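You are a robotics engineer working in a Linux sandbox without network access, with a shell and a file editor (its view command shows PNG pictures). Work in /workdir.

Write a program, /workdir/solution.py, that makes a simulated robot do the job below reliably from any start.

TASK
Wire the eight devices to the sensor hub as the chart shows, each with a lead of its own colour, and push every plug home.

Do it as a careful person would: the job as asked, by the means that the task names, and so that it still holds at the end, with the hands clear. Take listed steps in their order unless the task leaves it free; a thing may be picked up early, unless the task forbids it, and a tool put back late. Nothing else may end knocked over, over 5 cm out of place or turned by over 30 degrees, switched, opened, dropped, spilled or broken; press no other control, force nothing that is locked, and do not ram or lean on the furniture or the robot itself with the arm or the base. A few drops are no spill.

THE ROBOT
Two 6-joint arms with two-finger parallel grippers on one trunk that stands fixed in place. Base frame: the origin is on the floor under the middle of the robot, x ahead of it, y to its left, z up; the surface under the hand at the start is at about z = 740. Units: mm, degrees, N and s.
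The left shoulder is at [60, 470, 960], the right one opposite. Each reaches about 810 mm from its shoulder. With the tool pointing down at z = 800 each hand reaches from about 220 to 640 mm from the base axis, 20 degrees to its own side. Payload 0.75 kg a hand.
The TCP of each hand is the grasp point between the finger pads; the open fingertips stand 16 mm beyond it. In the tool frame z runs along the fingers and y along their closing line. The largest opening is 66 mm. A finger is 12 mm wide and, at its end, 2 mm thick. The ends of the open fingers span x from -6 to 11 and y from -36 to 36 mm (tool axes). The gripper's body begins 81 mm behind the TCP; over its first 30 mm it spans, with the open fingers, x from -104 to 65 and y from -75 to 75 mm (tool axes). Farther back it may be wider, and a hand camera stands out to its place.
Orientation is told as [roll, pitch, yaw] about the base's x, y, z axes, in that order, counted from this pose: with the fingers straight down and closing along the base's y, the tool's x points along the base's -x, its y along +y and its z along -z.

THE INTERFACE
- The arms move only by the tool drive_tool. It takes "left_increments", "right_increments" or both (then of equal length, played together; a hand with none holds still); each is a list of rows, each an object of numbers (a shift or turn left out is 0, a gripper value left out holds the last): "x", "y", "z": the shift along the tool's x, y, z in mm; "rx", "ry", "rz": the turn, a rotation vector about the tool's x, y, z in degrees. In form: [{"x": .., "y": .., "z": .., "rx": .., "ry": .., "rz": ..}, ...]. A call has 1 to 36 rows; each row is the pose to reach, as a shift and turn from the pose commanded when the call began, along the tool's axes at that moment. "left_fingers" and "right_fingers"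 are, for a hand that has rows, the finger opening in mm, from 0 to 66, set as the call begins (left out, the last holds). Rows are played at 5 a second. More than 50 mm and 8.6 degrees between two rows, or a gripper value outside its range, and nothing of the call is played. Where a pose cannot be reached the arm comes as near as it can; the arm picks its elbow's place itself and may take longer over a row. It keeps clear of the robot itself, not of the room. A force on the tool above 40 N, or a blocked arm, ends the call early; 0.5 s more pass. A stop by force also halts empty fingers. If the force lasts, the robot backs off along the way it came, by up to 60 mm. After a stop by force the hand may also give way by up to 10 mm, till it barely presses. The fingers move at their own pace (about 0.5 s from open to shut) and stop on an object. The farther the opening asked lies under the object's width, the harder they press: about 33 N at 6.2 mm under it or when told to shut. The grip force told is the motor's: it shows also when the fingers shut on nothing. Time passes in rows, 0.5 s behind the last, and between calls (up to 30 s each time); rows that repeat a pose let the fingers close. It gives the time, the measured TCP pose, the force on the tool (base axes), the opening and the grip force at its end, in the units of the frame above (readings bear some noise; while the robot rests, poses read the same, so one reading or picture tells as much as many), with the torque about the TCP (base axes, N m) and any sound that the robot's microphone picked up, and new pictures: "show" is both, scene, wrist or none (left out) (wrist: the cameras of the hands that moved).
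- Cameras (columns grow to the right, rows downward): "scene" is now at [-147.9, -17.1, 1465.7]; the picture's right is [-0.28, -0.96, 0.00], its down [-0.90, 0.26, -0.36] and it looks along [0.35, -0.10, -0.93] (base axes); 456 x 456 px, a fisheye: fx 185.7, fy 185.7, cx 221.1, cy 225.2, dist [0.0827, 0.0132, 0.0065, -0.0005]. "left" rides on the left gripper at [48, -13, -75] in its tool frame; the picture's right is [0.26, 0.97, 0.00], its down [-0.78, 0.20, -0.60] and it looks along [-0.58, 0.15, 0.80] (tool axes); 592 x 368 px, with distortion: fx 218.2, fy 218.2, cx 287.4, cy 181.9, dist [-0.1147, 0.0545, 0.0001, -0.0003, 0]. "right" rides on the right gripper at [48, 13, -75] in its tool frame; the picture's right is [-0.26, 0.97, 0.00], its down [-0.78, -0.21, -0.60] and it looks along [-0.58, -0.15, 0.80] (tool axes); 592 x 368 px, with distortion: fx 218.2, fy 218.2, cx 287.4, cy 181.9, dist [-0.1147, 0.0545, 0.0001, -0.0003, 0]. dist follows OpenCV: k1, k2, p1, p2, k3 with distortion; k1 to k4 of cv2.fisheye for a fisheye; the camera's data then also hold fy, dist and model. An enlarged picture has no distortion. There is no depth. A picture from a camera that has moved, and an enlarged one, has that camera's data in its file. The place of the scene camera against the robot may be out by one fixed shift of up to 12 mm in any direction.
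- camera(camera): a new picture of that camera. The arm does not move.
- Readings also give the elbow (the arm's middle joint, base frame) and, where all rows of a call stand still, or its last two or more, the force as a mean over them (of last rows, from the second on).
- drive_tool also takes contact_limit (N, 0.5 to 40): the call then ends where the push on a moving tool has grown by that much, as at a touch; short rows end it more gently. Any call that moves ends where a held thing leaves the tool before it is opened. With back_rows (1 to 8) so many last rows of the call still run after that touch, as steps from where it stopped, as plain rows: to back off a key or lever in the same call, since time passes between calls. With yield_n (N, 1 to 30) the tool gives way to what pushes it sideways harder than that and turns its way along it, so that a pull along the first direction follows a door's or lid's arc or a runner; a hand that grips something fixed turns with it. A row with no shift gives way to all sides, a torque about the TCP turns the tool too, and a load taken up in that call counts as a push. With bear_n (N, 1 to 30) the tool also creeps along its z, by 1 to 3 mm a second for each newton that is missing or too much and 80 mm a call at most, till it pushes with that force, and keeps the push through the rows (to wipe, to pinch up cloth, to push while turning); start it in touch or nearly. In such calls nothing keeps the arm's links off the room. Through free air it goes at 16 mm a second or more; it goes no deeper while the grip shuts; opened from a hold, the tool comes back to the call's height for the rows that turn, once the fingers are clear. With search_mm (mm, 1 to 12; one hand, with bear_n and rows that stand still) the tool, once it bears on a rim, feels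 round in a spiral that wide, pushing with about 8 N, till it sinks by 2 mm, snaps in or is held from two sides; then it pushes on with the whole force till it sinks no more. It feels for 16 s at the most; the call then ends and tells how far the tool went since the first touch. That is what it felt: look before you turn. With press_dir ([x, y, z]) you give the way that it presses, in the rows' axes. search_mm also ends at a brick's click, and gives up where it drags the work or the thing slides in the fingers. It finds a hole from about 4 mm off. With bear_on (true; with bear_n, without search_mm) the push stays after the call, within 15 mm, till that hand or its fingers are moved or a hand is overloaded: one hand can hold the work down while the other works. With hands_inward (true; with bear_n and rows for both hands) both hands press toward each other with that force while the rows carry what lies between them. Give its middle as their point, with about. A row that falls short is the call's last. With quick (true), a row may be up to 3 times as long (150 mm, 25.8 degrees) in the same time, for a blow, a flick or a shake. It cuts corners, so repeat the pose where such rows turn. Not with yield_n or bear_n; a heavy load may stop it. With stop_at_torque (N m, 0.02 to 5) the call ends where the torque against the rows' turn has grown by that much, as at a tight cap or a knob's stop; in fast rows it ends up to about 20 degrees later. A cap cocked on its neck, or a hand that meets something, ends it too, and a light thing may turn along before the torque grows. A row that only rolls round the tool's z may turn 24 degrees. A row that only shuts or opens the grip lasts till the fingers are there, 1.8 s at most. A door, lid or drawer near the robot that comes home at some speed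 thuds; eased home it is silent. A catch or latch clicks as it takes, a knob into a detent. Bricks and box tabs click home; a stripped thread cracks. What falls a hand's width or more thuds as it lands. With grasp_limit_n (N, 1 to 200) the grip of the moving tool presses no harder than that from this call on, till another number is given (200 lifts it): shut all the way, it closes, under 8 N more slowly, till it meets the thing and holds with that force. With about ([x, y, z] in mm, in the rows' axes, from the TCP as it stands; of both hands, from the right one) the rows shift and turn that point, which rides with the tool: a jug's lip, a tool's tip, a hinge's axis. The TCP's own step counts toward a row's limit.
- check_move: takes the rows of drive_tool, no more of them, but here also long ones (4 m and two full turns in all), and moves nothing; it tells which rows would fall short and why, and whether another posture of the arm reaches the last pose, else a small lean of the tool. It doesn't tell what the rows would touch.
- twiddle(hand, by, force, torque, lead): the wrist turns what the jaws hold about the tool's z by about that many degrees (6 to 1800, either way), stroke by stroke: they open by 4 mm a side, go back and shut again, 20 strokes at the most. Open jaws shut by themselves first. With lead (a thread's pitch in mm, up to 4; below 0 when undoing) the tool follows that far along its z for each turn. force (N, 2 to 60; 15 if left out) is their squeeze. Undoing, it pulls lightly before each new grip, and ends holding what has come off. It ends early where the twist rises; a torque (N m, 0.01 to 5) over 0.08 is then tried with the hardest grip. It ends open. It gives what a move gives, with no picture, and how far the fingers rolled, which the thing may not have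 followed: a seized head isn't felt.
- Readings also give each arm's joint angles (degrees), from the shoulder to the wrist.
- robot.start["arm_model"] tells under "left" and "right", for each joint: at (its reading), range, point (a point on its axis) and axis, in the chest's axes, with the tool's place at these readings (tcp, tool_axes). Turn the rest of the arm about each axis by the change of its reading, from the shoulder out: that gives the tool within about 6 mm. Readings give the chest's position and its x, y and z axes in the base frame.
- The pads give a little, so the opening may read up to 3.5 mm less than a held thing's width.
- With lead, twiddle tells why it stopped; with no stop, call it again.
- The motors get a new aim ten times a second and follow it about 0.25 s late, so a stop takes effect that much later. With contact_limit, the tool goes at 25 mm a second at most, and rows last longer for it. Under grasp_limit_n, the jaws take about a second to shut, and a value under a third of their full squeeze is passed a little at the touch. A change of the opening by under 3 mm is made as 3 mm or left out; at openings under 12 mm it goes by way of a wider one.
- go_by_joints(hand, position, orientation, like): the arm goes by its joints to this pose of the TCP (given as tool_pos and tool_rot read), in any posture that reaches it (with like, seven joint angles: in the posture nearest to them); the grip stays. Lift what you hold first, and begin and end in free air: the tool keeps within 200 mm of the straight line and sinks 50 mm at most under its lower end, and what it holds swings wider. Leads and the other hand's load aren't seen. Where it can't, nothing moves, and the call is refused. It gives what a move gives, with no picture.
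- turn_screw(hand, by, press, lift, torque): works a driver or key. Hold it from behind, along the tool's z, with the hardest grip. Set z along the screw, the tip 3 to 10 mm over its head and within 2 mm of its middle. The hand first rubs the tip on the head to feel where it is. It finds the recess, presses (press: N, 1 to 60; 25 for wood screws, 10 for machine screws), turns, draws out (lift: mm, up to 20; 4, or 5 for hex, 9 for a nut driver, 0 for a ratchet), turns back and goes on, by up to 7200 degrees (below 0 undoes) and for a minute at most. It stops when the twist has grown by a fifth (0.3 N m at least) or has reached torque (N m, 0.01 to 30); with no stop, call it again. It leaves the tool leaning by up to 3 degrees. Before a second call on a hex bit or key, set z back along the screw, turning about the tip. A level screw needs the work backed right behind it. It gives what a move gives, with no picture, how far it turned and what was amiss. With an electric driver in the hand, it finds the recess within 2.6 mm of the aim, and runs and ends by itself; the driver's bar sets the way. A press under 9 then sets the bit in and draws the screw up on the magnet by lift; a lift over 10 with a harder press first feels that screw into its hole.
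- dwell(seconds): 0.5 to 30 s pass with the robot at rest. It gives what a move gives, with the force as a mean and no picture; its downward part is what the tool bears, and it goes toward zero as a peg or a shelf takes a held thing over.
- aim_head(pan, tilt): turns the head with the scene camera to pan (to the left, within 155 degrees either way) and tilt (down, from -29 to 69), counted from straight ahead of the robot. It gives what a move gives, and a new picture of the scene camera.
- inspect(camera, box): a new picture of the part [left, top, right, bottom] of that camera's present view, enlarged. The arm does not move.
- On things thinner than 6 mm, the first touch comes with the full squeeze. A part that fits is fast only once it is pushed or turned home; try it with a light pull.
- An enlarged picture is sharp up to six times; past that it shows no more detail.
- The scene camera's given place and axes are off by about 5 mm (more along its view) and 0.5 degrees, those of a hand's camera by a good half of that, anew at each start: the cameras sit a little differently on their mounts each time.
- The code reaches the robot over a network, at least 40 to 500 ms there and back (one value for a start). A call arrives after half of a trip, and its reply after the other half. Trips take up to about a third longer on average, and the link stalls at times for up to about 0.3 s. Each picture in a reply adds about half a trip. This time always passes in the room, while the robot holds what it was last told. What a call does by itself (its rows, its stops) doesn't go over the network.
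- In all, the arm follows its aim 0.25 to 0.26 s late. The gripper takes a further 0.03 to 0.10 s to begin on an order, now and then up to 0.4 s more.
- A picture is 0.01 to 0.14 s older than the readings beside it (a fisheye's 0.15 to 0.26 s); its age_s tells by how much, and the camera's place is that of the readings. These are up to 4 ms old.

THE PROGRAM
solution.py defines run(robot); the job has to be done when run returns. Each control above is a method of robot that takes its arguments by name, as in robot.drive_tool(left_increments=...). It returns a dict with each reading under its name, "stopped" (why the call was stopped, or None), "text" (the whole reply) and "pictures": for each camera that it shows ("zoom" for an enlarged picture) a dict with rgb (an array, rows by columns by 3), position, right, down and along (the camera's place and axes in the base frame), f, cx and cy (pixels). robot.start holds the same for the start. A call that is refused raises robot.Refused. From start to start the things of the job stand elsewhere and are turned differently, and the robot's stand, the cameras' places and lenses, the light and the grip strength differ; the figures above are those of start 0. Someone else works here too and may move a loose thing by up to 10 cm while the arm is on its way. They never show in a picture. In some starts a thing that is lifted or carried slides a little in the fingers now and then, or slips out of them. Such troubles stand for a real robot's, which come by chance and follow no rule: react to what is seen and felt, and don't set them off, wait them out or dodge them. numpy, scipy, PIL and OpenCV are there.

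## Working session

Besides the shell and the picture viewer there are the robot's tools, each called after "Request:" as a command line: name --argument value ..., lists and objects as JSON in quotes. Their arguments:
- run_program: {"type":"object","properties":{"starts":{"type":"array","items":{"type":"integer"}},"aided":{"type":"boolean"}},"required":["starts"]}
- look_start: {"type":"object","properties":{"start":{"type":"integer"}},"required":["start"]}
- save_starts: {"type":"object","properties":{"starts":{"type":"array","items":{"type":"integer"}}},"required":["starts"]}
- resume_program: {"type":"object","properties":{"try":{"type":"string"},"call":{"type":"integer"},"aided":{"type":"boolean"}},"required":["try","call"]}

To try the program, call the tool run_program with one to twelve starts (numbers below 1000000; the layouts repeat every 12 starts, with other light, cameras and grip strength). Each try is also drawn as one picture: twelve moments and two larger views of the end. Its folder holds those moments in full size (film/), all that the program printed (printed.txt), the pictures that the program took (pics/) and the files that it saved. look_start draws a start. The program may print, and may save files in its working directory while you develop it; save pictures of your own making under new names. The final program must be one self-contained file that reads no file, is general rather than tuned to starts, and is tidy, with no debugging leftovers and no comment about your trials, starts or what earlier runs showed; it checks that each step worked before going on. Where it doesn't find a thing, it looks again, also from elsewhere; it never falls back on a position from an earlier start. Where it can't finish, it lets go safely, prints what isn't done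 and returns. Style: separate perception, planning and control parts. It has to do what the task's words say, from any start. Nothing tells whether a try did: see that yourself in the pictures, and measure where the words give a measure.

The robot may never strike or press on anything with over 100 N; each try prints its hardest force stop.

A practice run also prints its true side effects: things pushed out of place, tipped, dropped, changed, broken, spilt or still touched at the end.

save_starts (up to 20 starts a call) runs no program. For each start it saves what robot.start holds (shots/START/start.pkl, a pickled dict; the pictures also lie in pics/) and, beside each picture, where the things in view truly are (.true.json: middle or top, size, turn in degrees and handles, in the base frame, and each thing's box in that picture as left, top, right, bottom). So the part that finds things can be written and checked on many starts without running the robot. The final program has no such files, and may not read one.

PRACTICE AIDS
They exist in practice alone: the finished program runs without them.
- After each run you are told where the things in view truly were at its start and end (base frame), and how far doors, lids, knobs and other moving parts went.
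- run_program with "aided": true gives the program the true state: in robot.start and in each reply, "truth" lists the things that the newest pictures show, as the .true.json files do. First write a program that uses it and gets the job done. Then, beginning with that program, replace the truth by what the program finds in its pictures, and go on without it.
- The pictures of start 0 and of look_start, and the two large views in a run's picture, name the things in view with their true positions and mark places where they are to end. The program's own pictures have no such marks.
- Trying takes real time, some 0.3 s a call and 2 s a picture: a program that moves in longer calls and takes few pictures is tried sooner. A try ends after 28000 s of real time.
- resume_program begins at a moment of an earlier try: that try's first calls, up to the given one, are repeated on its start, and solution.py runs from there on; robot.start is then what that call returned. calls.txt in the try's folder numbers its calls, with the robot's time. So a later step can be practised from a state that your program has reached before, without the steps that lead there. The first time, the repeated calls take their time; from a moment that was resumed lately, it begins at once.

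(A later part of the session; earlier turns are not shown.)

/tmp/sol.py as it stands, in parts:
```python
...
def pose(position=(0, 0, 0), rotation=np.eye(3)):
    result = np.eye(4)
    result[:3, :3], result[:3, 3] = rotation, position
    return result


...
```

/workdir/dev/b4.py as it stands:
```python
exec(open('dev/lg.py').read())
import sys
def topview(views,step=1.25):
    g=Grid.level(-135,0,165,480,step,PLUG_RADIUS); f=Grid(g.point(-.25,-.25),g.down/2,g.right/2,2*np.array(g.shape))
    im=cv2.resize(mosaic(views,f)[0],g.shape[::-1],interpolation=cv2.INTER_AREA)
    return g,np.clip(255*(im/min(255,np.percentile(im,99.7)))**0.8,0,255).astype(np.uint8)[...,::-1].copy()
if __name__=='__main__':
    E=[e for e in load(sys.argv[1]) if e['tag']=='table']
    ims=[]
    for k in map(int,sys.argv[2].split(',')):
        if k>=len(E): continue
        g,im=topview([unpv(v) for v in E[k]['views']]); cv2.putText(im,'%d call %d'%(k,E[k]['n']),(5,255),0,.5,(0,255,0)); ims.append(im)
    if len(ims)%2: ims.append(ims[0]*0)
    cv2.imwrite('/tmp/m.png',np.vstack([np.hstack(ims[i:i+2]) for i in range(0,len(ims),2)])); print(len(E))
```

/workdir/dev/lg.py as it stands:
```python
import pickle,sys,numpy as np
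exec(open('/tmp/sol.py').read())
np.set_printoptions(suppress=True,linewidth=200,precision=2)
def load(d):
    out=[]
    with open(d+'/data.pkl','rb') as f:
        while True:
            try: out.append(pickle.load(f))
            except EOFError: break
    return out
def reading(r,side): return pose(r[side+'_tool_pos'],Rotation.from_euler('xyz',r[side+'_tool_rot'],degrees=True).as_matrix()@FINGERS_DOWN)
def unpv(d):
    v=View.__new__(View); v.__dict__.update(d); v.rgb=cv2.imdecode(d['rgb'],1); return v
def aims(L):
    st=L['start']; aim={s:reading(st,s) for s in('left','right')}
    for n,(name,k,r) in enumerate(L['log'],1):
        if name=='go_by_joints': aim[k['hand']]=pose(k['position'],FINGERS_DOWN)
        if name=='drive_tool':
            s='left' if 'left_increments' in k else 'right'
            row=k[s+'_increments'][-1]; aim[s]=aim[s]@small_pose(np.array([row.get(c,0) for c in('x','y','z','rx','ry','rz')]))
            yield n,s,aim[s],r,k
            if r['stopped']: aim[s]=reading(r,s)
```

View /tmp/m.png

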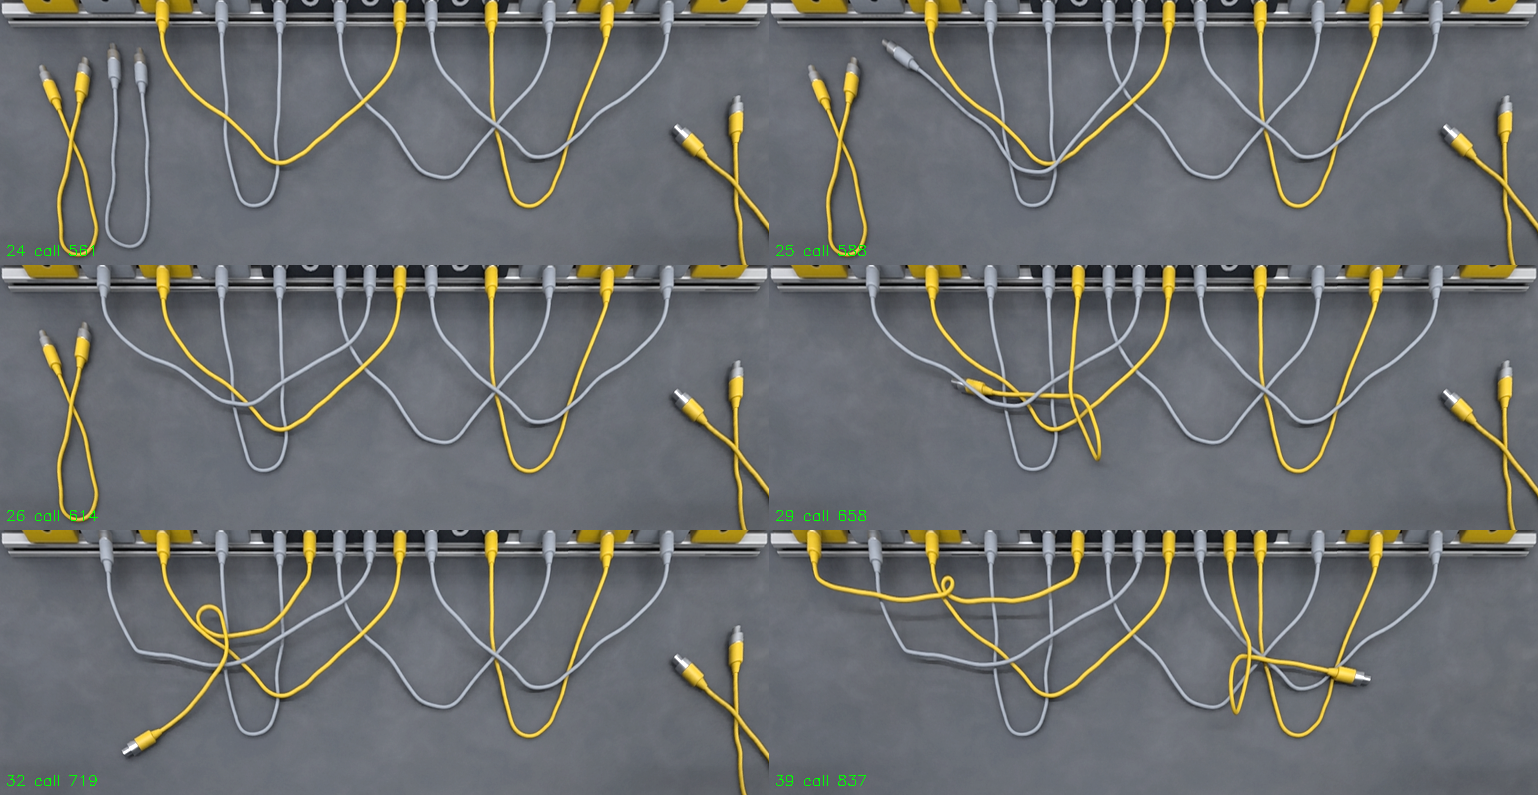

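View /workdir/runs/020_start46/film.png

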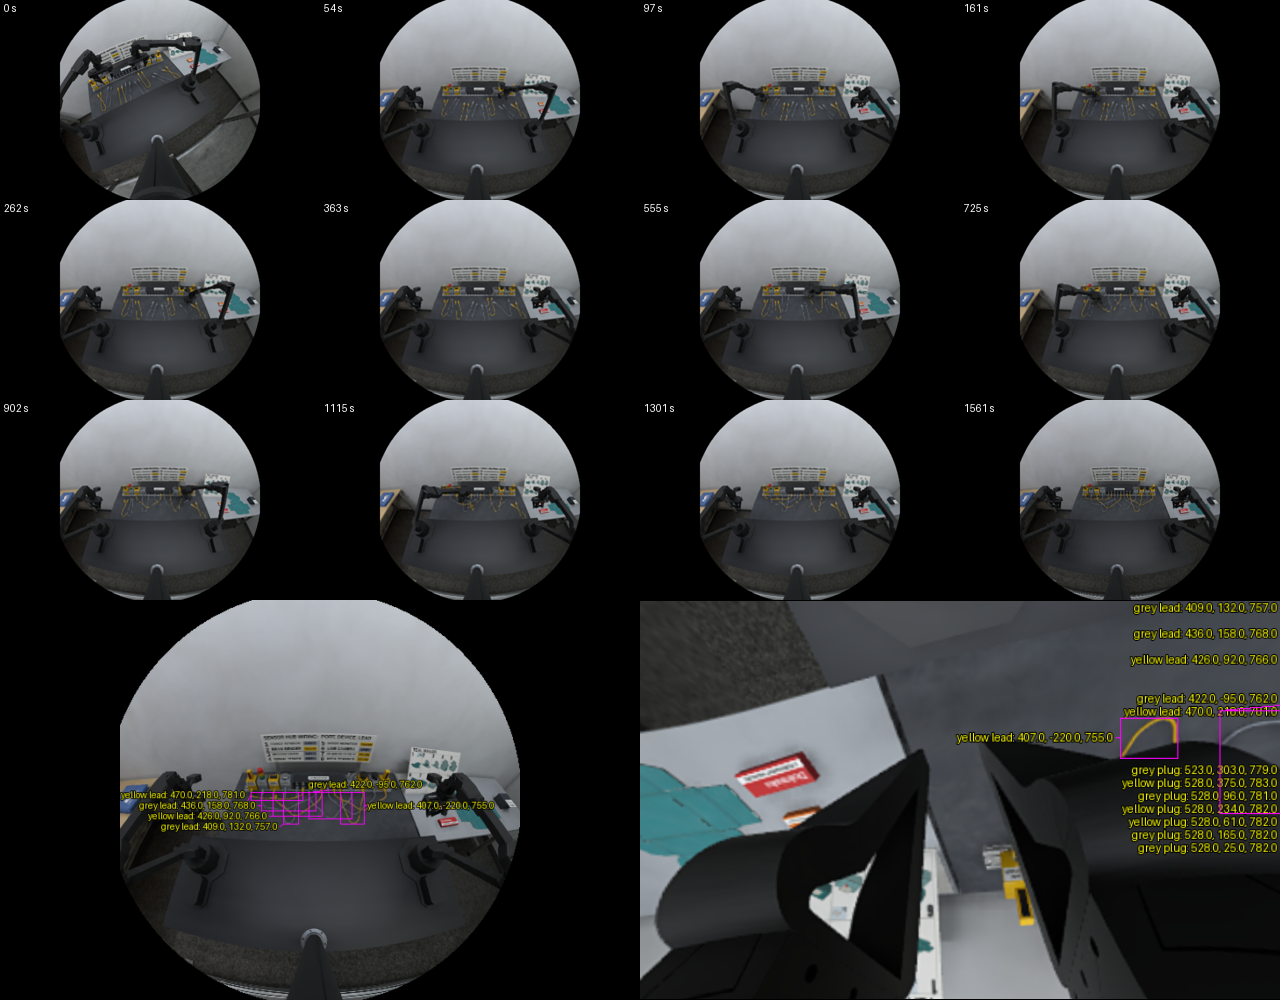

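```bash
cd /workdir && cat > dev/st.sh <<'E'
#!/bin/bash
# st.sh run start: steps (numbered as the table maps before them) and troubles
grep -E "STEP|TROUBLE|pop|CLOSER|Traceback|CHECK" runs/$1_start$2/out.txt | sed -E 's/the commanded pose.*//; s/\(stopped in //; s/the force on the tool passed its limit at/F/; s/\(the readings.*//; s/ s1.00//; s/,7 h/ h/g; s/spot 0 draw 0 //; s/ hazard/ hz/; s/ lean / l/; s/ roll / r/; s/ cost / c/; s/ [0-9]+s / /; s/STEP //; s/left \(/L(/; s/right \(/R(/' | awk '{ if ($0 ~ /->/) printf "#%d %s\n", n++, $0; else print "     " $0}' | cut -c1-130
E
bash dev/st.sh 020 42; python dev/b4.py runs/020_start42 0,10,22,24,26,28,30,34
```

```text
#0 48 1 L(-126,386 h-11 s0.86) -> (-120,452 h7) l10 r0/0 hz 0.0 c0.0 
#1 65 1 L(-123,342 h-18 s0.80) -> (-110,408 h3) l10 r0/0 hz 0.0 c0.0 
#2 83 2 L(-144,296 h9 s0.84) -> (-110,368 h25) l10 r0/0 hz 0.0 c0.0 
#3 101 2 L(-108,264 h-10 s0.78) -> (-100,324 h9) l10 r0/0 hz 0.0 c0.0 
#4 119 3 L(-81,210 h9 s0.82) -> (-100,280 h24) l18 r0/0 hz 0.0 c0.1 
#5 137 3 L(-69,210 h11 s0.83) -> (-80,240 h25) l18 r0/0 hz 0.0 c0.1 
#6 156 8 R(-92,-344 h-29 s0.83) -> (-120,-436 h-46) l10 r0/0 hz 0.0 c0.0 
#7 174 8 R(-54,-326 h-19 s0.86) -> (-90,-396 h-38) l26 r0/0 hz 0.0 c0.8 
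#8 193 7 R(-177,-253 h-29 s0.85) -> (-90,-352 h-38) l10 r0/0 hz 0.0 c0.0 
#9 210 7 R(-72,-181 h19 s0.76) -> (-80,-308 h-21) spot -22 draw 0 l10 r0/0 hz 0.0 c1.6 
#10 228 4 L(-141,60 h-31 s0.75) -> (-90,196 h5) spot -44 draw 0 l10 r0/0 hz 0.0 c2.2 
#11 247 3 L(-150,68 h-61 s0.77) -> (-90,240 h13) spot -9 draw 0 l10 r0/0 hz 0.0 c1.0 
#12 265 4 L(-153,36 h-41 s0.76) -> 126.0 l25 r0/-8 hz 0.0 c0.1 
#13 292 4 L(-60,176 h-11 s0.81) -> 195.0 l25 r0/0 hz 0.0 c0.0 
#14 320 6 R(-82,-157 h-9 s0.86) -> -265.0 l25 r0/0 hz 0.0 c0.0 
#15 350 6 R(-36,-115 h31 s0.87) -> -126.0 l28 r0/0 hz 0.0 c0.3 
#16 378 5 R(-70,-20 h11 s0.80) -> -195.0 l25 r0/0 hz 0.0 c0.0 
#17 406 5 R(-76,24 h41 s0.84) -> 54.0 l25 r0/35 hz 0.0 c2.4 
#18 431 3 L(-94,284 h71 s0.84) -> -18.0 l28 r0/-35 hz 0.0 c4.8 
#19 459 3 L(-48,230 h69 s0.83) -> 265.0 l36 r-8/0 hz 14.4 c18.5 
     465 TROUBLE the fingers landed on something
#20 472 3 L(-76,125 h-120 s0.72) -> (-120,264 h50) spot 0 draw 34 l0 r8/0 hz 11.7 c14.9 
     474 TROUBLE a plug is not where it was seen
#21 481 3 L(-76,125 h-120 s0.64) -> (-110,264 h50) spot 11 draw 26 l0 r8/0 hz 12.0 c16.1 
#22 500 3 L(-243,191 h-169 s0.86) -> 265.0 l25 r0/0 hz 0.0 c0.0 
#23 524 7 R(-63,-314 h-22 s0.75) -> -54.0 l25 r0/8 hz 3.0 c3.1 
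#24 549 7 R(-62,-310 h-40 s0.87) -> -335.0 l25 r0/0 hz 0.0 c0.0 
#25 575 2 L(-99,322 h10 s0.78) -> (-70,316 h7) spot -43 draw 0 l10 r0/0 hz 0.0 c2.2 
#26 594 2 L(-75,318 h18 s0.78) -> (-60,312 h14) spot -43 draw 0 l10 r0/0 hz 0.0 c2.2 
#27 612 2 L(-62,316 h21 s0.85) -> 18.0 l25 r0/-35 hz 0.0 c2.4 
#28 639 2 L(-94,292 h60 s0.83) -> 335.0 l25 r0/0 hz 0.0 c0.0 
#29 664 8 R(-93,-397 h-39 s0.89) -> (-60,-404 h-29) spot -44 draw 0 l10 r0/0 hz 0.0 c2.2 
#30 682 8 R(-51,-406 h-21 s0.83) -> -90.0 l28 r0/0 hz 0.0 c0.4 
#31 709 8 R(-124,-418 h-80 s0.88) -> -405.0 l25 r0/8 hz 0.0 c0.3 
#32 737 1 L(-111,406 h10 s0.88) -> (-90,400 h3) spot -43 draw 0 l10 r0/0 hz 0.0 c2.2 
#33 755 1 L(-93,406 h12 s0.80) -> 90.0 l25 r0/-16 hz 1.5 c2.3 
     806 TROUBLE the left arm was stopped row 3 (left hand): F 40 N 
#34 816 1 L(-88,388 h20 s0.90) -> 90.0 l25 r0/-16 hz 1.5 c2.3 LODGED
     819 TROUBLE the fingers missed a plug
#35 826 1 L(-88,388 h20 s0.89) -> 90.0 l25 r0/-16 hz 2.0 c2.5 
#36 851 1 L(-87,290 h41 s0.60) -> 405.0 l25 r8/0 hz 0.7 c2.5 
     862    ! ['heard: pop'] stopped in row 10 (left hand): F 40 N 
     862 TROUBLE the left arm was stopped row 10 (left hand): F 40 N 
#37 872 1 L(-51,286 h40 s0.91) -> (-120,404 h50) spot -71 draw 90 l18 r0/0 hz 0.0 c5.2 
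     891 CLOSER 15.5
     896 CLOSER 176.5
#38 901 2 L(-34,200 h-1 s0.49) -> (-60,308 h8) spot -70 draw 94 l18 r0/0 hz 0.3 c6.2 
#39 921 2 L(-16,335 h62 s0.61) -> (-60,392 h46) spot -108 draw 50 l26 r0/0 hz 0.1 c5.6 
#40 940 2 L(-60,278 h32 s0.81) -> (-60,308 h-1) spot -55 draw 70 l10 r0/0 hz 0.2 c4.5 
#41 959 2 L(-66,310 h40 s0.88) -> 18.0 spot 0 draw 14 l25 r0/-35 hz 0.0 c2.8 
#42 986 1 L(-38,252 h28 s0.60) -> (-110,404 h50) spot -71 draw 94 l18 r0/0 hz 2.6 c7.9 
     998    ! ['heard: pop'] None
#43 1006 2 L(-129,200 h21 s0.84) -> 335.0 l25 r0/0 hz 0.0 c0.0 
#44 1034 1 L(-94,341 h50 s0.91) -> 405.0 l25 r-8/0 hz 2.5 c4.3 
48
```

View /tmp/m.png

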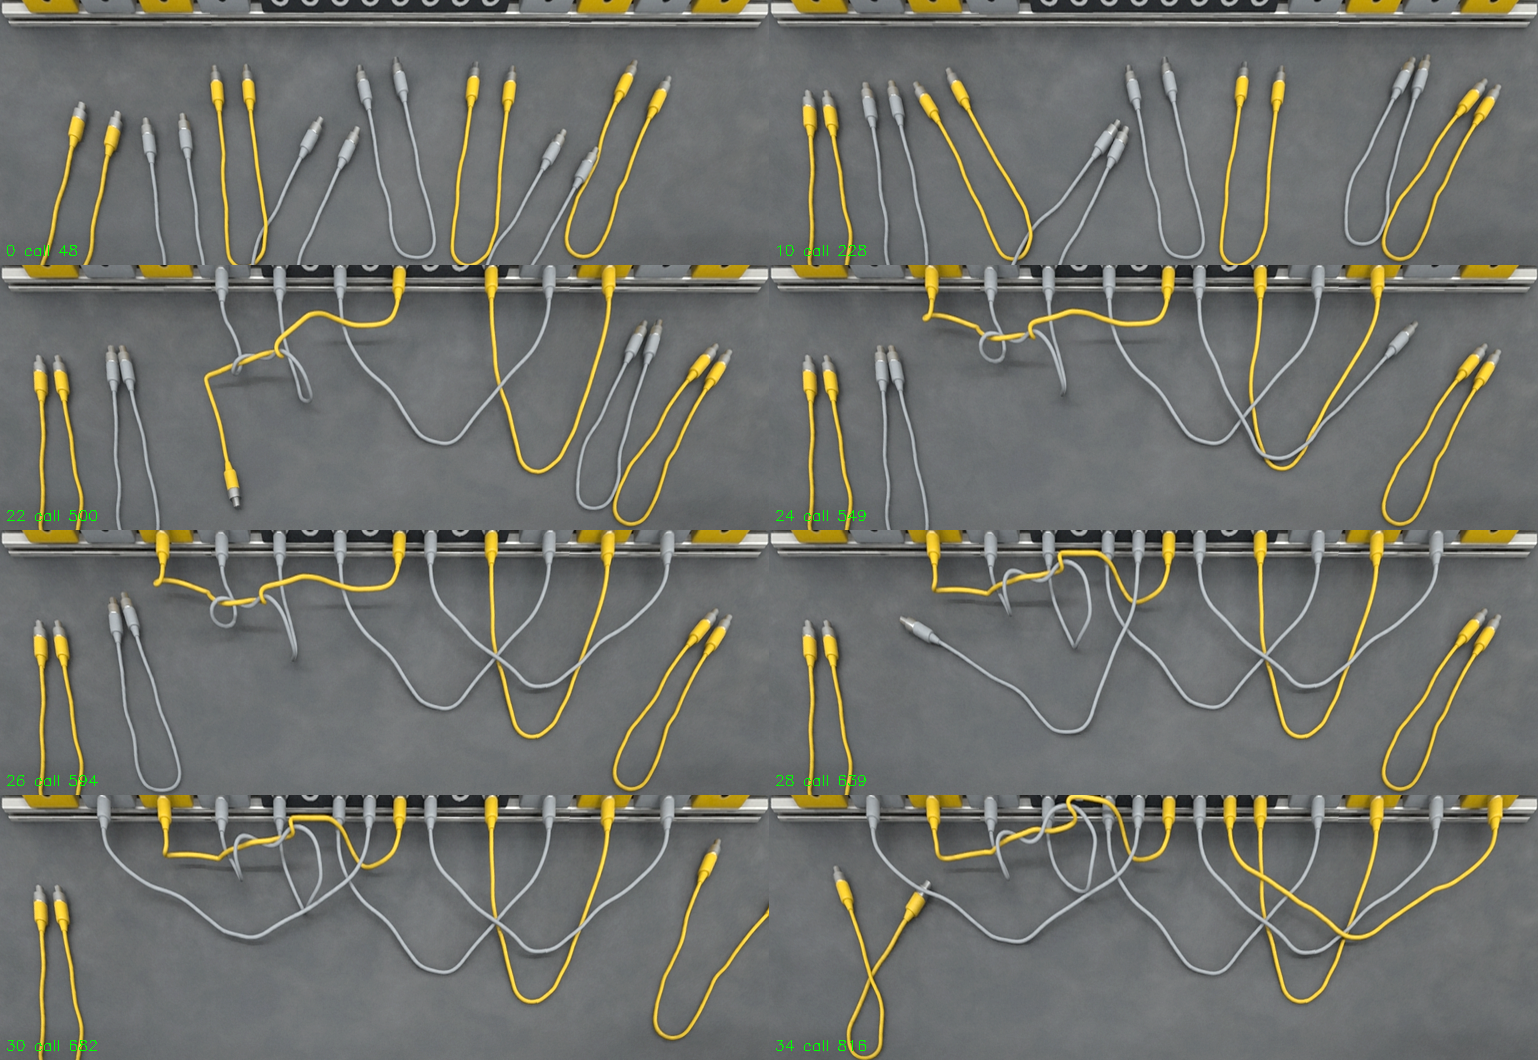

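```bash
cd /workdir && bash dev/st.sh 020 43; python dev/b4.py runs/020_start43 0,8,12,14,16,18,20,24
```

```text
#0 48 1 L(-114,410 h-0 s0.86) -> (-110,452 h10) l10 r0/0 hz 0.0 c0.0 
#1 66 1 L(-98,371 h-1 s0.88) -> (-100,412 h8) l10 r0/0 hz 0.0 c0.0 
#2 84 2 L(-69,272 h-19 s0.76) -> (-60,368 h11) spot -9 draw 0 l18 r0/0 hz 0.0 c1.1 
#3 102 2 L(-70,234 h-21 s0.86) -> (-60,324 h7) spot -9 draw 0 l18 r0/0 hz 0.0 c1.1 
#4 120 3 L(-62,166 h0 s0.89) -> (-100,280 h35) l26 r0/0 hz 0.0 c0.8 
#5 138 3 L(-62,122 h9 s0.83) -> (-100,240 h35) l18 r0/0 hz 0.0 c0.1 
#6 157 8 R(-100,-390 h-9 s0.79) -> (-110,-436 h-18) l10 r0/0 hz 0.0 c0.0 
#7 176 8 R(-86,-366 h-9 s0.81) -> (-90,-392 h-15) l10 r0/0 hz 0.0 c0.0 
#8 195 7 R(-148,-292 h-0 s0.72) -> (-100,-348 h-15) l10 r0/0 hz 0.0 c0.0 
#9 213 7 R(-96,-268 h11 s0.83) -> (-90,-308 h-2) l10 r0/0 hz 0.0 c0.0 
#10 232 4 L(-51,64 h-29 s0.78) -> 195.0 l25 r0/0 hz 0.0 c0.0 
#11 259 4 L(-57,24 h-30 s0.82) -> 126.0 l28 r0/0 hz 0.0 c0.5 
#12 287 6 R(-124,-160 h-10 s0.84) -> -265.0 l25 r0/0 hz 0.0 c0.0 
#13 314 6 R(-74,-104 h41 s0.83) -> -126.0 l25 r0/0 hz 0.0 c0.0 
#14 340 5 R(-81,-72 h-10 s0.82) -> -195.0 l25 r0/0 hz 0.0 c0.0 
#15 367 5 R(-36,-31 h32 s0.82) -> 54.0 l28 r0/35 hz 0.0 c2.8 
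     388 TROUBLE the right arm was stopped row 3 (right hand): F 40 N 
     390 TROUBLE the right arm was stopped row 3 (right hand): F 40 N 
#16 398 5 R(-52,41 h19 s0.51) -> 54.0 l28 r0/35 hz 0.0 c2.8 LODGED
#17 420 3 L(-78,251 h31 s0.84) -> -18.0 l28 r0/-35 hz 0.0 c4.2 
#18 448 3 L(-96,270 h61 s0.90) -> 265.0 l25 r0/0 hz 0.0 c0.0 
#19 474 7 R(-81,-316 h-9 s0.84) -> -54.0 l25 r0/8 hz 0.0 c0.2 
#20 501 7 R(-92,-328 h-51 s0.79) -> -335.0 l25 r0/0 hz 0.0 c0.0 
#21 529 2 L(-57,323 h10 s0.87) -> 18.0 l28 r0/-29 hz 0.0 c2.2 
#22 555 2 L(-39,316 h60 s0.86) -> (-70,336 h50) spot -139 draw 146 l10 r0/0 hz 2.0 c9.6 
     566    ! ['heard: pop'] None
     567    ! ['heard: pop'] stopped in row 9 (left hand): F 40 N 
     567 TROUBLE the left arm was stopped row 9 (left hand): F 40 N 
#23 577 2 L(-94,168 h42 s0.83) -> (-120,336 h50) spot -111 draw 126 l10 r-8/0 hz 4.0 c12.5 
     585 TROUBLE the fingers missed a plug
#24 592 2 L(-93,168 h41 s0.86) -> 335.0 spot 0 draw 34 l25 r0/0 hz 12.0 c12.9 
#25 618 3 R(-72,-34 h-49 s0.85) -> -18.0 spot 0 draw 22 l22 r8/23 hz 0.0 c5.7 
#26 647 3 L(-104,209 h-121 s0.59) -> (-120,224 h-28) l10 r0/0 hz 0.0 c0.0 
     649 TROUBLE a plug is not where it was seen
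#27 656 3 L(-104,209 h-121 s0.51) -> (-120,224 h-28) spot 11 draw 0 l10 r0/0 hz 0.0 c1.1 
     665 TROUBLE the left arm was stopped row 4 (left hand): the held thing left the tool; 
#28 673 3 L(-18,338 h51 s0.69) -> (-140,268 h50) spot -44 draw 58 l18 r-8/0 hz 4.3 c9.8 
#29 693 3 L(-81,272 h50 s0.67) -> 265.0 l25 r0/0 hz 0.0 c0.0 
     695 TROUBLE a plug is not where it was seen
#30 702 3 L(-81,272 h50 s0.59) -> 265.0 l25 r0/0 hz 2.0 c2.0 
     713 TROUBLE a plug has shifted in the fingers
#31 722 1 L(-90,401 h11 s0.85) -> 90.0 l22 r0/-16 hz 0.0 c0.7 
#32 748 1 L(-90,359 h61 s0.86) -> 405.0 l25 r0/0 hz 0.0 c0.0 
#33 775 8 R(-78,-384 h-20 s0.86) -> -90.0 l25 r0/0 hz 0.0 c0.0 
#34 803 8 R(-76,-390 h-60 s0.89) -> -405.0 l25 r0/0 hz 0.0 c0.0 
#35 832 3 L(-56,263 h21 s0.73) -> 265.0 l25 r0/0 hz 8.0 c8.0 
     843 TROUBLE a plug has shifted in the fingers
#36 852 3 L(-74,371 h60 s0.54) -> 265.0 spot 0 draw 26 l28 r0/0 hz 0.2 c1.1 
     854 TROUBLE a plug is not where it was seen
#37 861 3 L(-75,368 h60 s0.46) -> 265.0 spot 0 draw 22 l28 r0/0 hz 2.0 c2.8 
     863 TROUBLE a plug is not where it was seen
#38 870 3 L(-52,266 h29 s0.77) -> 265.0 l32 r8/0 hz 3.5 c6.3 
     897 TROUBLE a plug has shifted in the fingers
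#39 906 3 L(-44,262 h9 s0.78) -> 265.0 l28 r8/0 hz 1.4 c3.4 
41
```

View /tmp/m.png

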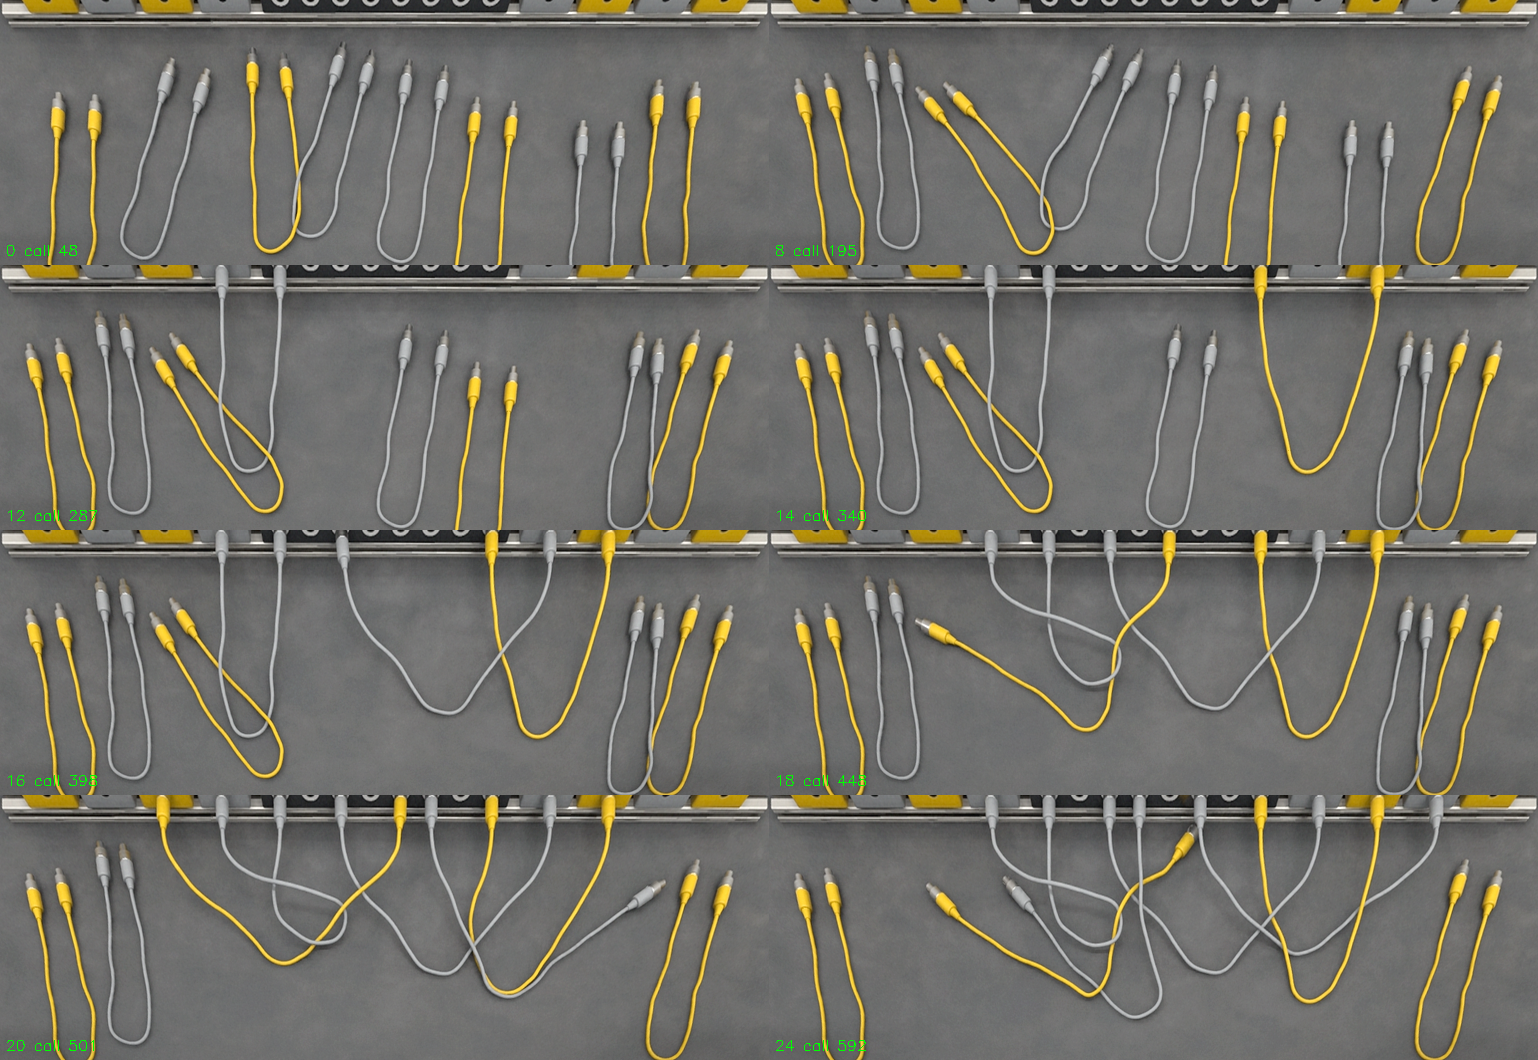

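```bash
cd /workdir && bash dev/st.sh 020 44; python dev/b4.py runs/020_start44 0,6,8,10,12,14,22,28
```

```text
#0 48 1 L(-81,432 h-19 s0.85) -> (-70,452 h-11) spot -9 draw 0 l10 r0/0 hz 0.0 c1.0 
#1 66 2 L(-78,300 h-21 s0.83) -> (-60,364 h-3) spot -9 draw 0 l18 r0/0 hz 0.0 c1.1 
#2 84 2 L(-92,256 h-28 s0.76) -> (-70,324 h-5) l18 r0/0 hz 0.0 c0.1 
#3 102 3 L(-132,191 h-12 s0.83) -> (-110,280 h12) l10 r0/0 hz 0.0 c0.0 
#4 120 3 L(-148,125 h-30 s0.89) -> (-110,240 h3) l10 r0/0 hz 0.0 c0.0 
#5 138 7 R(-45,-260 h9 s0.78) -> (-60,-352 h-21) spot -22 draw 0 l18 r0/0 hz 0.0 c1.7 
#6 156 7 R(-26,-180 h12 s0.70) -> (-60,-308 h-24) spot -44 draw 0 l18 r0/0 hz 0.0 c2.3 
#7 174 4 L(-90,64 h-42 s0.80) -> 126.0 l25 r0/-8 hz 0.0 c0.1 
#8 201 4 L(-34,156 h-28 s0.68) -> 195.0 l28 r0/0 hz 0.0 c0.2 
#9 229 6 R(-60,-120 h11 s0.87) -> -265.0 l25 r0/0 hz 0.0 c0.0 
#10 257 6 R(-56,-88 h32 s0.81) -> -126.0 l25 r0/0 hz 0.0 c0.0 
#11 284 5 R(-150,-46 h-11 s0.82) -> -195.0 l25 r0/0 hz 0.0 c0.0 
#12 312 5 R(-88,6 h52 s0.77) -> 54.0 l25 r0/35 hz 0.0 c2.4 
#13 340 3 L(-99,228 h19 s0.80) -> (-100,252 h16) spot 11 draw 0 l10 r0/0 hz 0.1 c1.2 
#14 358 3 L(-96,252 h29 s0.86) -> -18.0 l28 r0/-35 hz 0.0 c3.9 
#15 382 3 L(-106,287 h70 s0.88) -> 265.0 l25 r0/0 hz 0.0 c0.0 
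#16 411 7 R(-50,-308 h-21 s0.82) -> -54.0 l25 r0/8 hz 0.0 c0.1 
#17 436 7 R(-69,-328 h-50 s0.84) -> -335.0 l25 r0/0 hz 0.0 c0.0 
#18 465 2 L(-68,329 h-1 s0.88) -> 18.0 l25 r0/-35 hz 0.8 c3.1 
#19 491 2 L(-46,203 h0 s0.54) -> 335.0 spot 0 draw 34 l28 r8/0 hz 0.0 c2.9 
     493 TROUBLE a plug is not where it was seen
#20 500 2 L(-45,203 h0 s0.46) -> 335.0 spot 0 draw 34 l28 r8/0 hz 2.0 c4.9 
     502 TROUBLE a plug is not where it was seen
#21 509 2 L(-50,50 h-169 s0.50) -> (-140,252 h50) spot -84 draw 170 l18 r8/0 hz 2.1 c12.2 
     520 TROUBLE the left arm was stopped row 8 (left hand): F 40 N 
     522    ! ['heard: pop'] stopped in row 4 (left hand): F 40 N 
     522 TROUBLE the left arm was stopped row 4 (left hand): F 40 N 
#22 530 4 L(-33,140 h9 s0.72) -> 126.0 l25 r0/-8 hz 0.0 c0.1 
#23 558 2 L(-42,287 h60 s0.55) -> (-110,336 h50) spot -44 draw 74 l26 r0/0 hz 10.1 c14.9 
#24 578 2 L(-111,329 h90 s0.81) -> 335.0 l25 r0/0 hz 0.0 c0.0 
#25 605 8 R(-74,-392 h2 s0.82) -> -90.0 l16 r0/8 hz 0.0 c1.1 
#26 632 8 R(-42,-384 h-59 s0.87) -> (-70,-404 h-50) l10 r8/0 hz 0.0 c1.8 
     637 TROUBLE the fingers landed on something
#27 644 8 R(-42,-384 h-59 s0.87) -> (-70,-404 h-50) l10 r8/0 hz 2.0 c3.8 
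     648 TROUBLE the fingers landed on something
#28 655 8 R(-42,-384 h-59 s0.87) -> (-70,-404 h-50) l10 r8/0 hz 4.0 c5.8 
     659 TROUBLE the fingers landed on something
#29 666 8 R(-42,-384 h-59 s0.87) -> (-70,-404 h-50) l10 r8/0 hz 6.0 c7.8 
     671 TROUBLE the fingers landed on something
#30 678 1 L(-76,398 h-19 s0.84) -> 90.0 l16 r0/-23 hz 0.0 c1.9 
#31 704 1 L(-50,382 h60 s0.90) -> 405.0 l25 r-8/0 hz 0.0 c1.8 
#32 732 8 R(-42,-384 h-59 s0.86) -> (-70,-404 h-50) spot -9 draw 0 l26 r8/0 hz 6.2 c9.8 
     737 TROUBLE the fingers landed on something
#33 744 8 R(-42,-384 h-59 s0.87) -> (-70,-404 h-50) spot -9 draw 0 l26 r8/0 hz 5.2 c8.7 
     750 TROUBLE the fingers landed on something
#34 757 8 R(-42,-384 h-59 s0.86) -> -405.0 l32 r8/16 hz 11.3 c14.8 
     767 TROUBLE a cable holds the hand back
#35 777 8 R(-63,-350 h-51 s0.76) -> -405.0 l22 r8/0 hz 8.0 c9.8 
37
```

View /tmp/m.png

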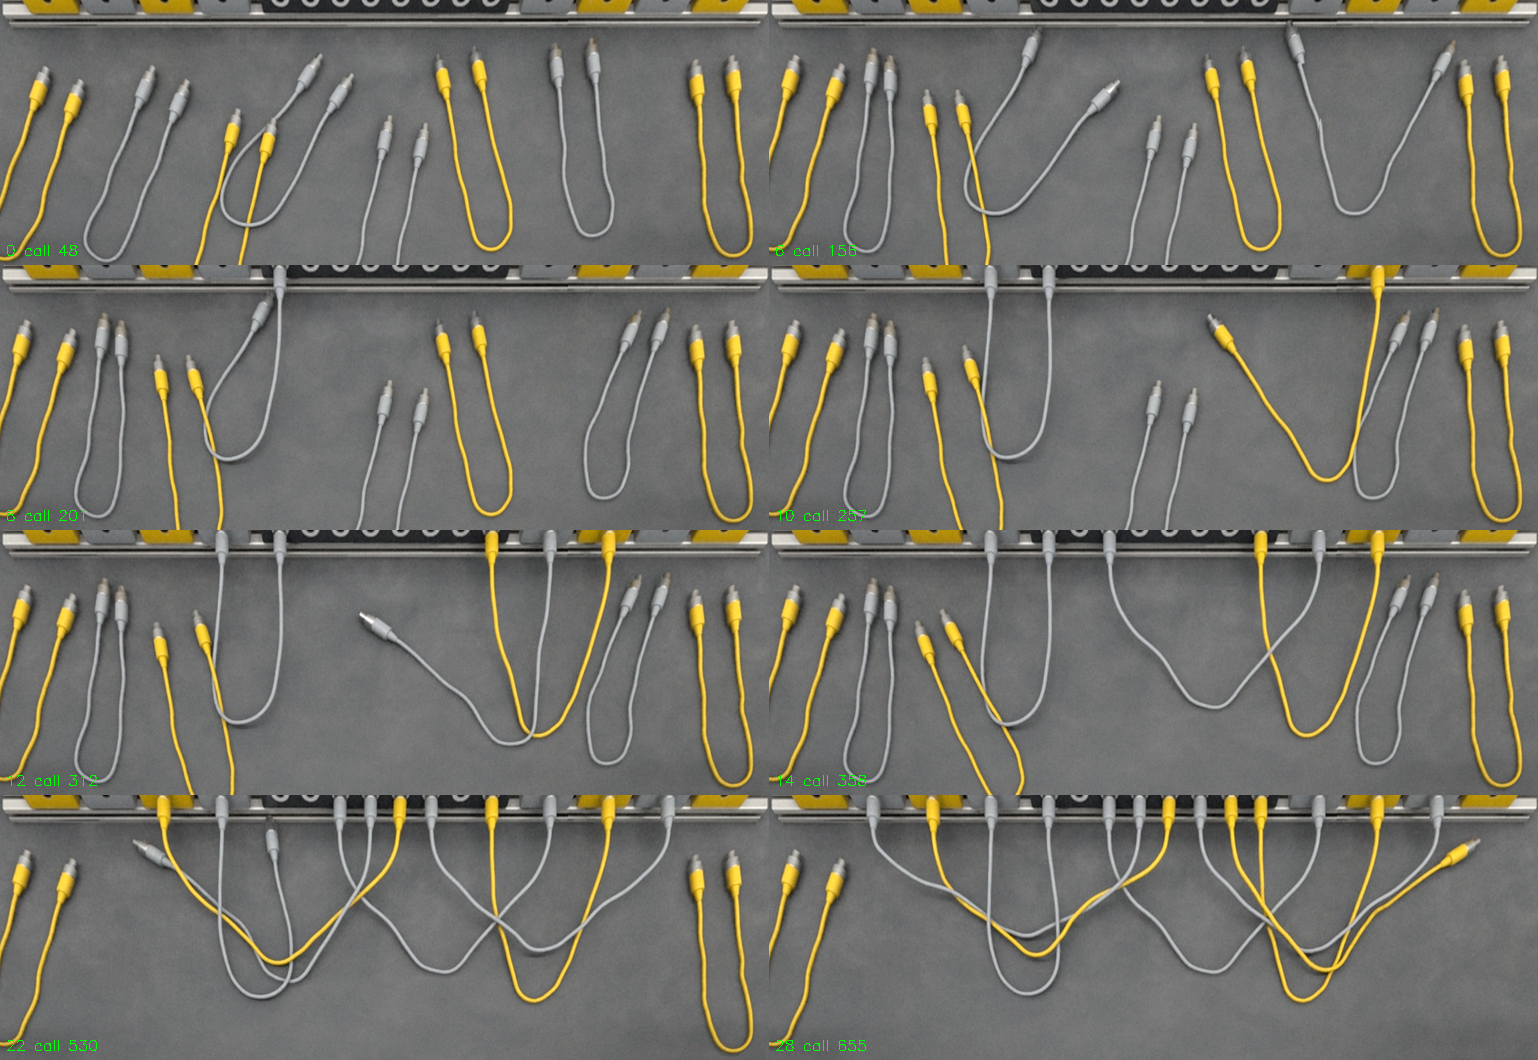

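```bash
cd /workdir && bash dev/st.sh 020 47; python dev/b4.py runs/020_start47 0,4,8,14,22,28,34,44
```

```text
#0 48 2 L(-72,284 h-21 s0.81) -> (-60,368 h-5) spot -9 draw 0 l18 r0/0 hz 0.0 c1.1 
#1 65 2 L(-122,228 h-51 s0.82) -> (-70,324 h-14) l18 r0/0 hz 0.0 c0.1 
#2 83 2 L(-129,240 h-53 s0.75) -> (-90,292 h-36) l10 r0/0 hz 0.0 c0.0 
#3 102 3 L(-68,164 h-20 s0.89) -> (-60,256 h6) l26 r0/0 hz 0.0 c0.8 
#4 120 3 L(-75,132 h-20 s0.89) -> (-60,228 h8) l26 r0/0 hz 0.0 c0.8 
#5 138 8 R(-42,-400 h10 s0.84) -> (-60,-436 h-1) spot -44 draw 0 l10 r0/0 hz 0.0 c2.2 
#6 155 8 R(-45,-372 h0 s0.88) -> (-60,-396 h-6) spot -22 draw 0 l18 r0/0 hz 0.0 c1.7 
#7 172 7 R(-64,-290 h22 s0.81) -> (-60,-352 h5) spot -9 draw 0 l18 r0/0 hz 0.0 c1.1 
#8 190 7 R(-69,-258 h21 s0.83) -> (-60,-308 h3) spot -9 draw 0 l18 r0/0 hz 0.0 c1.1 
#9 209 4 L(-122,11 h-10 s0.86) -> 195.0 l25 r0/0 hz 0.0 c0.2 
#10 237 4 L(-124,18 h-79 s0.73) -> 126.0 l25 r0/-8 hz 0.0 c0.1 
#11 263 6 R(-92,-122 h2 s0.79) -> -265.0 l25 r0/0 hz 0.0 c0.0 
#12 289 6 R(-208,-156 h112 s0.75) -> -126.0 l25 r0/0 hz 0.0 c0.0 
#13 316 5 R(-108,-80 h20 s0.79) -> -195.0 l25 r0/0 hz 0.0 c0.0 
#14 343 5 R(-100,-40 h51 s0.78) -> 54.0 l25 r0/35 hz 0.0 c2.7 
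#15 370 3 L(-62,234 h-9 s0.83) -> (-80,228 h-10) spot -43 draw 0 l10 r0/0 hz 0.0 c2.2 
#16 389 3 L(-82,227 h-8 s0.82) -> -18.0 l28 r0/-35 hz 0.0 c3.8 
#17 415 3 L(-82,239 h39 s0.85) -> 265.0 l25 r0/0 hz 0.0 c0.0 
#18 442 7 R(-57,-308 h-0 s0.83) -> -54.0 l22 r0/8 hz 0.0 c0.4 
#19 469 7 R(-26,-316 h-50 s0.80) -> (-60,-336 h-50) spot -44 draw 0 l34 r8/0 hz 9.7 c15.6 
     480    ! ['heard: pop'] stopped in row 8 (right hand): F 40 N 
     480 TROUBLE the right arm was stopped row 8 (right hand): F 40 N 
#20 490 6 R(-26,-184 h32 s0.72) -> (-90,-268 h-46) spot -84 draw 90 l18 r8/0 hz 7.0 c14.2 
#21 510 6 R(-148,-246 h-120 s0.82) -> -265.0 l25 r0/0 hz 0.0 c0.0 
     523 TROUBLE a plug has shifted in the fingers
#22 532 6 R(-224,-270 h-128 s0.78) -> (-120,-264 h-50) spot 11 draw 0 l0 r0/0 hz 0.0 c1.7 
#23 550 6 R(-136,-330 h-91 s0.85) -> -265.0 l25 r0/0 hz 0.0 c0.0 
     578 CLOSER -268.0
#24 583 7 R(-48,-180 h169 s0.53) -> (-110,-336 h-50) spot 25 draw 150 l18 r-8/0 hz 3.0 c10.3 
     593 TROUBLE the fingers missed a plug
     600 CLOSER -179.5
     605 CLOSER -194.5
#25 613 2 L(-66,356 h-9 s0.75) -> 18.0 l19 r0/-35 hz 0.0 c3.0 
#26 640 2 L(-87,144 h-20 s0.50) -> 335.0 spot 0 draw 22 l25 r0/0 hz 0.0 c0.6 
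     642 TROUBLE a plug is not where it was seen
#27 649 2 L(-51,134 h-9 s0.50) -> 335.0 spot 0 draw 34 l25 r0/0 hz 0.0 c0.9 
     651 TROUBLE a plug is not where it was seen
#28 658 2 L(-64,194 h19 s0.50) -> 335.0 spot 0 draw 34 l28 r0/0 hz 0.5 c1.6 
     660 TROUBLE a plug is not where it was seen
     667 CLOSER 323.0
     672 CLOSER 176.5
#29 680 8 R(-51,-397 h-10 s0.88) -> -90.0 l25 r-8/0 hz 0.0 c1.8 
#30 707 8 R(-48,-380 h-50 s0.89) -> -405.0 l22 r8/0 hz 0.0 c1.8 
#31 734 1 L(-124,388 h79 s0.81) -> 90.0 l25 r0/-16 hz 4.0 c4.4 
#32 759 1 L(-122,305 h80 s0.84) -> 405.0 l25 r0/0 hz 0.0 c0.0 
#33 801 7 R(-45,148 h90 s0.53) -> (-160,-336 h-50) spot -105 draw 142 l34 r0/0 hz 8.0 c16.9 
     811 TROUBLE the fingers missed a plug
#34 818 7 R(-45,144 h92 s0.51) -> (-160,-336 h-50) spot -122 draw 166 l18 r0/0 hz 10.1 c18.5 
     829    ! ['heard: pop, pop'] stopped in row 14 (right hand): F 40 N 
     829 TROUBLE the right arm was stopped row 14 (right hand): F 40 N 
#35 839 5 R(-147,10 h31 s0.83) -> 54.0 l25 r0/35 hz 0.0 c2.7 
#36 865 3 L(-302,-37 h-120 s0.83) -> -18.0 l28 r0/-35 hz 0.0 c3.8 
     899 CLOSER 261.5
     904 CLOSER 176.5
#37 909 2 L(-81,185 h21 s0.53) -> 335.0 spot 0 draw 34 l32 r0/0 hz 3.0 c4.8 
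     911 TROUBLE a plug is not where it was seen
#38 918 7 R(-52,-259 h-51 s0.57) -> -335.0 spot 0 draw 34 l32 r0/0 hz 4.3 c8.6 
     945 CLOSER 47.0
     950 CLOSER 176.5
52
```

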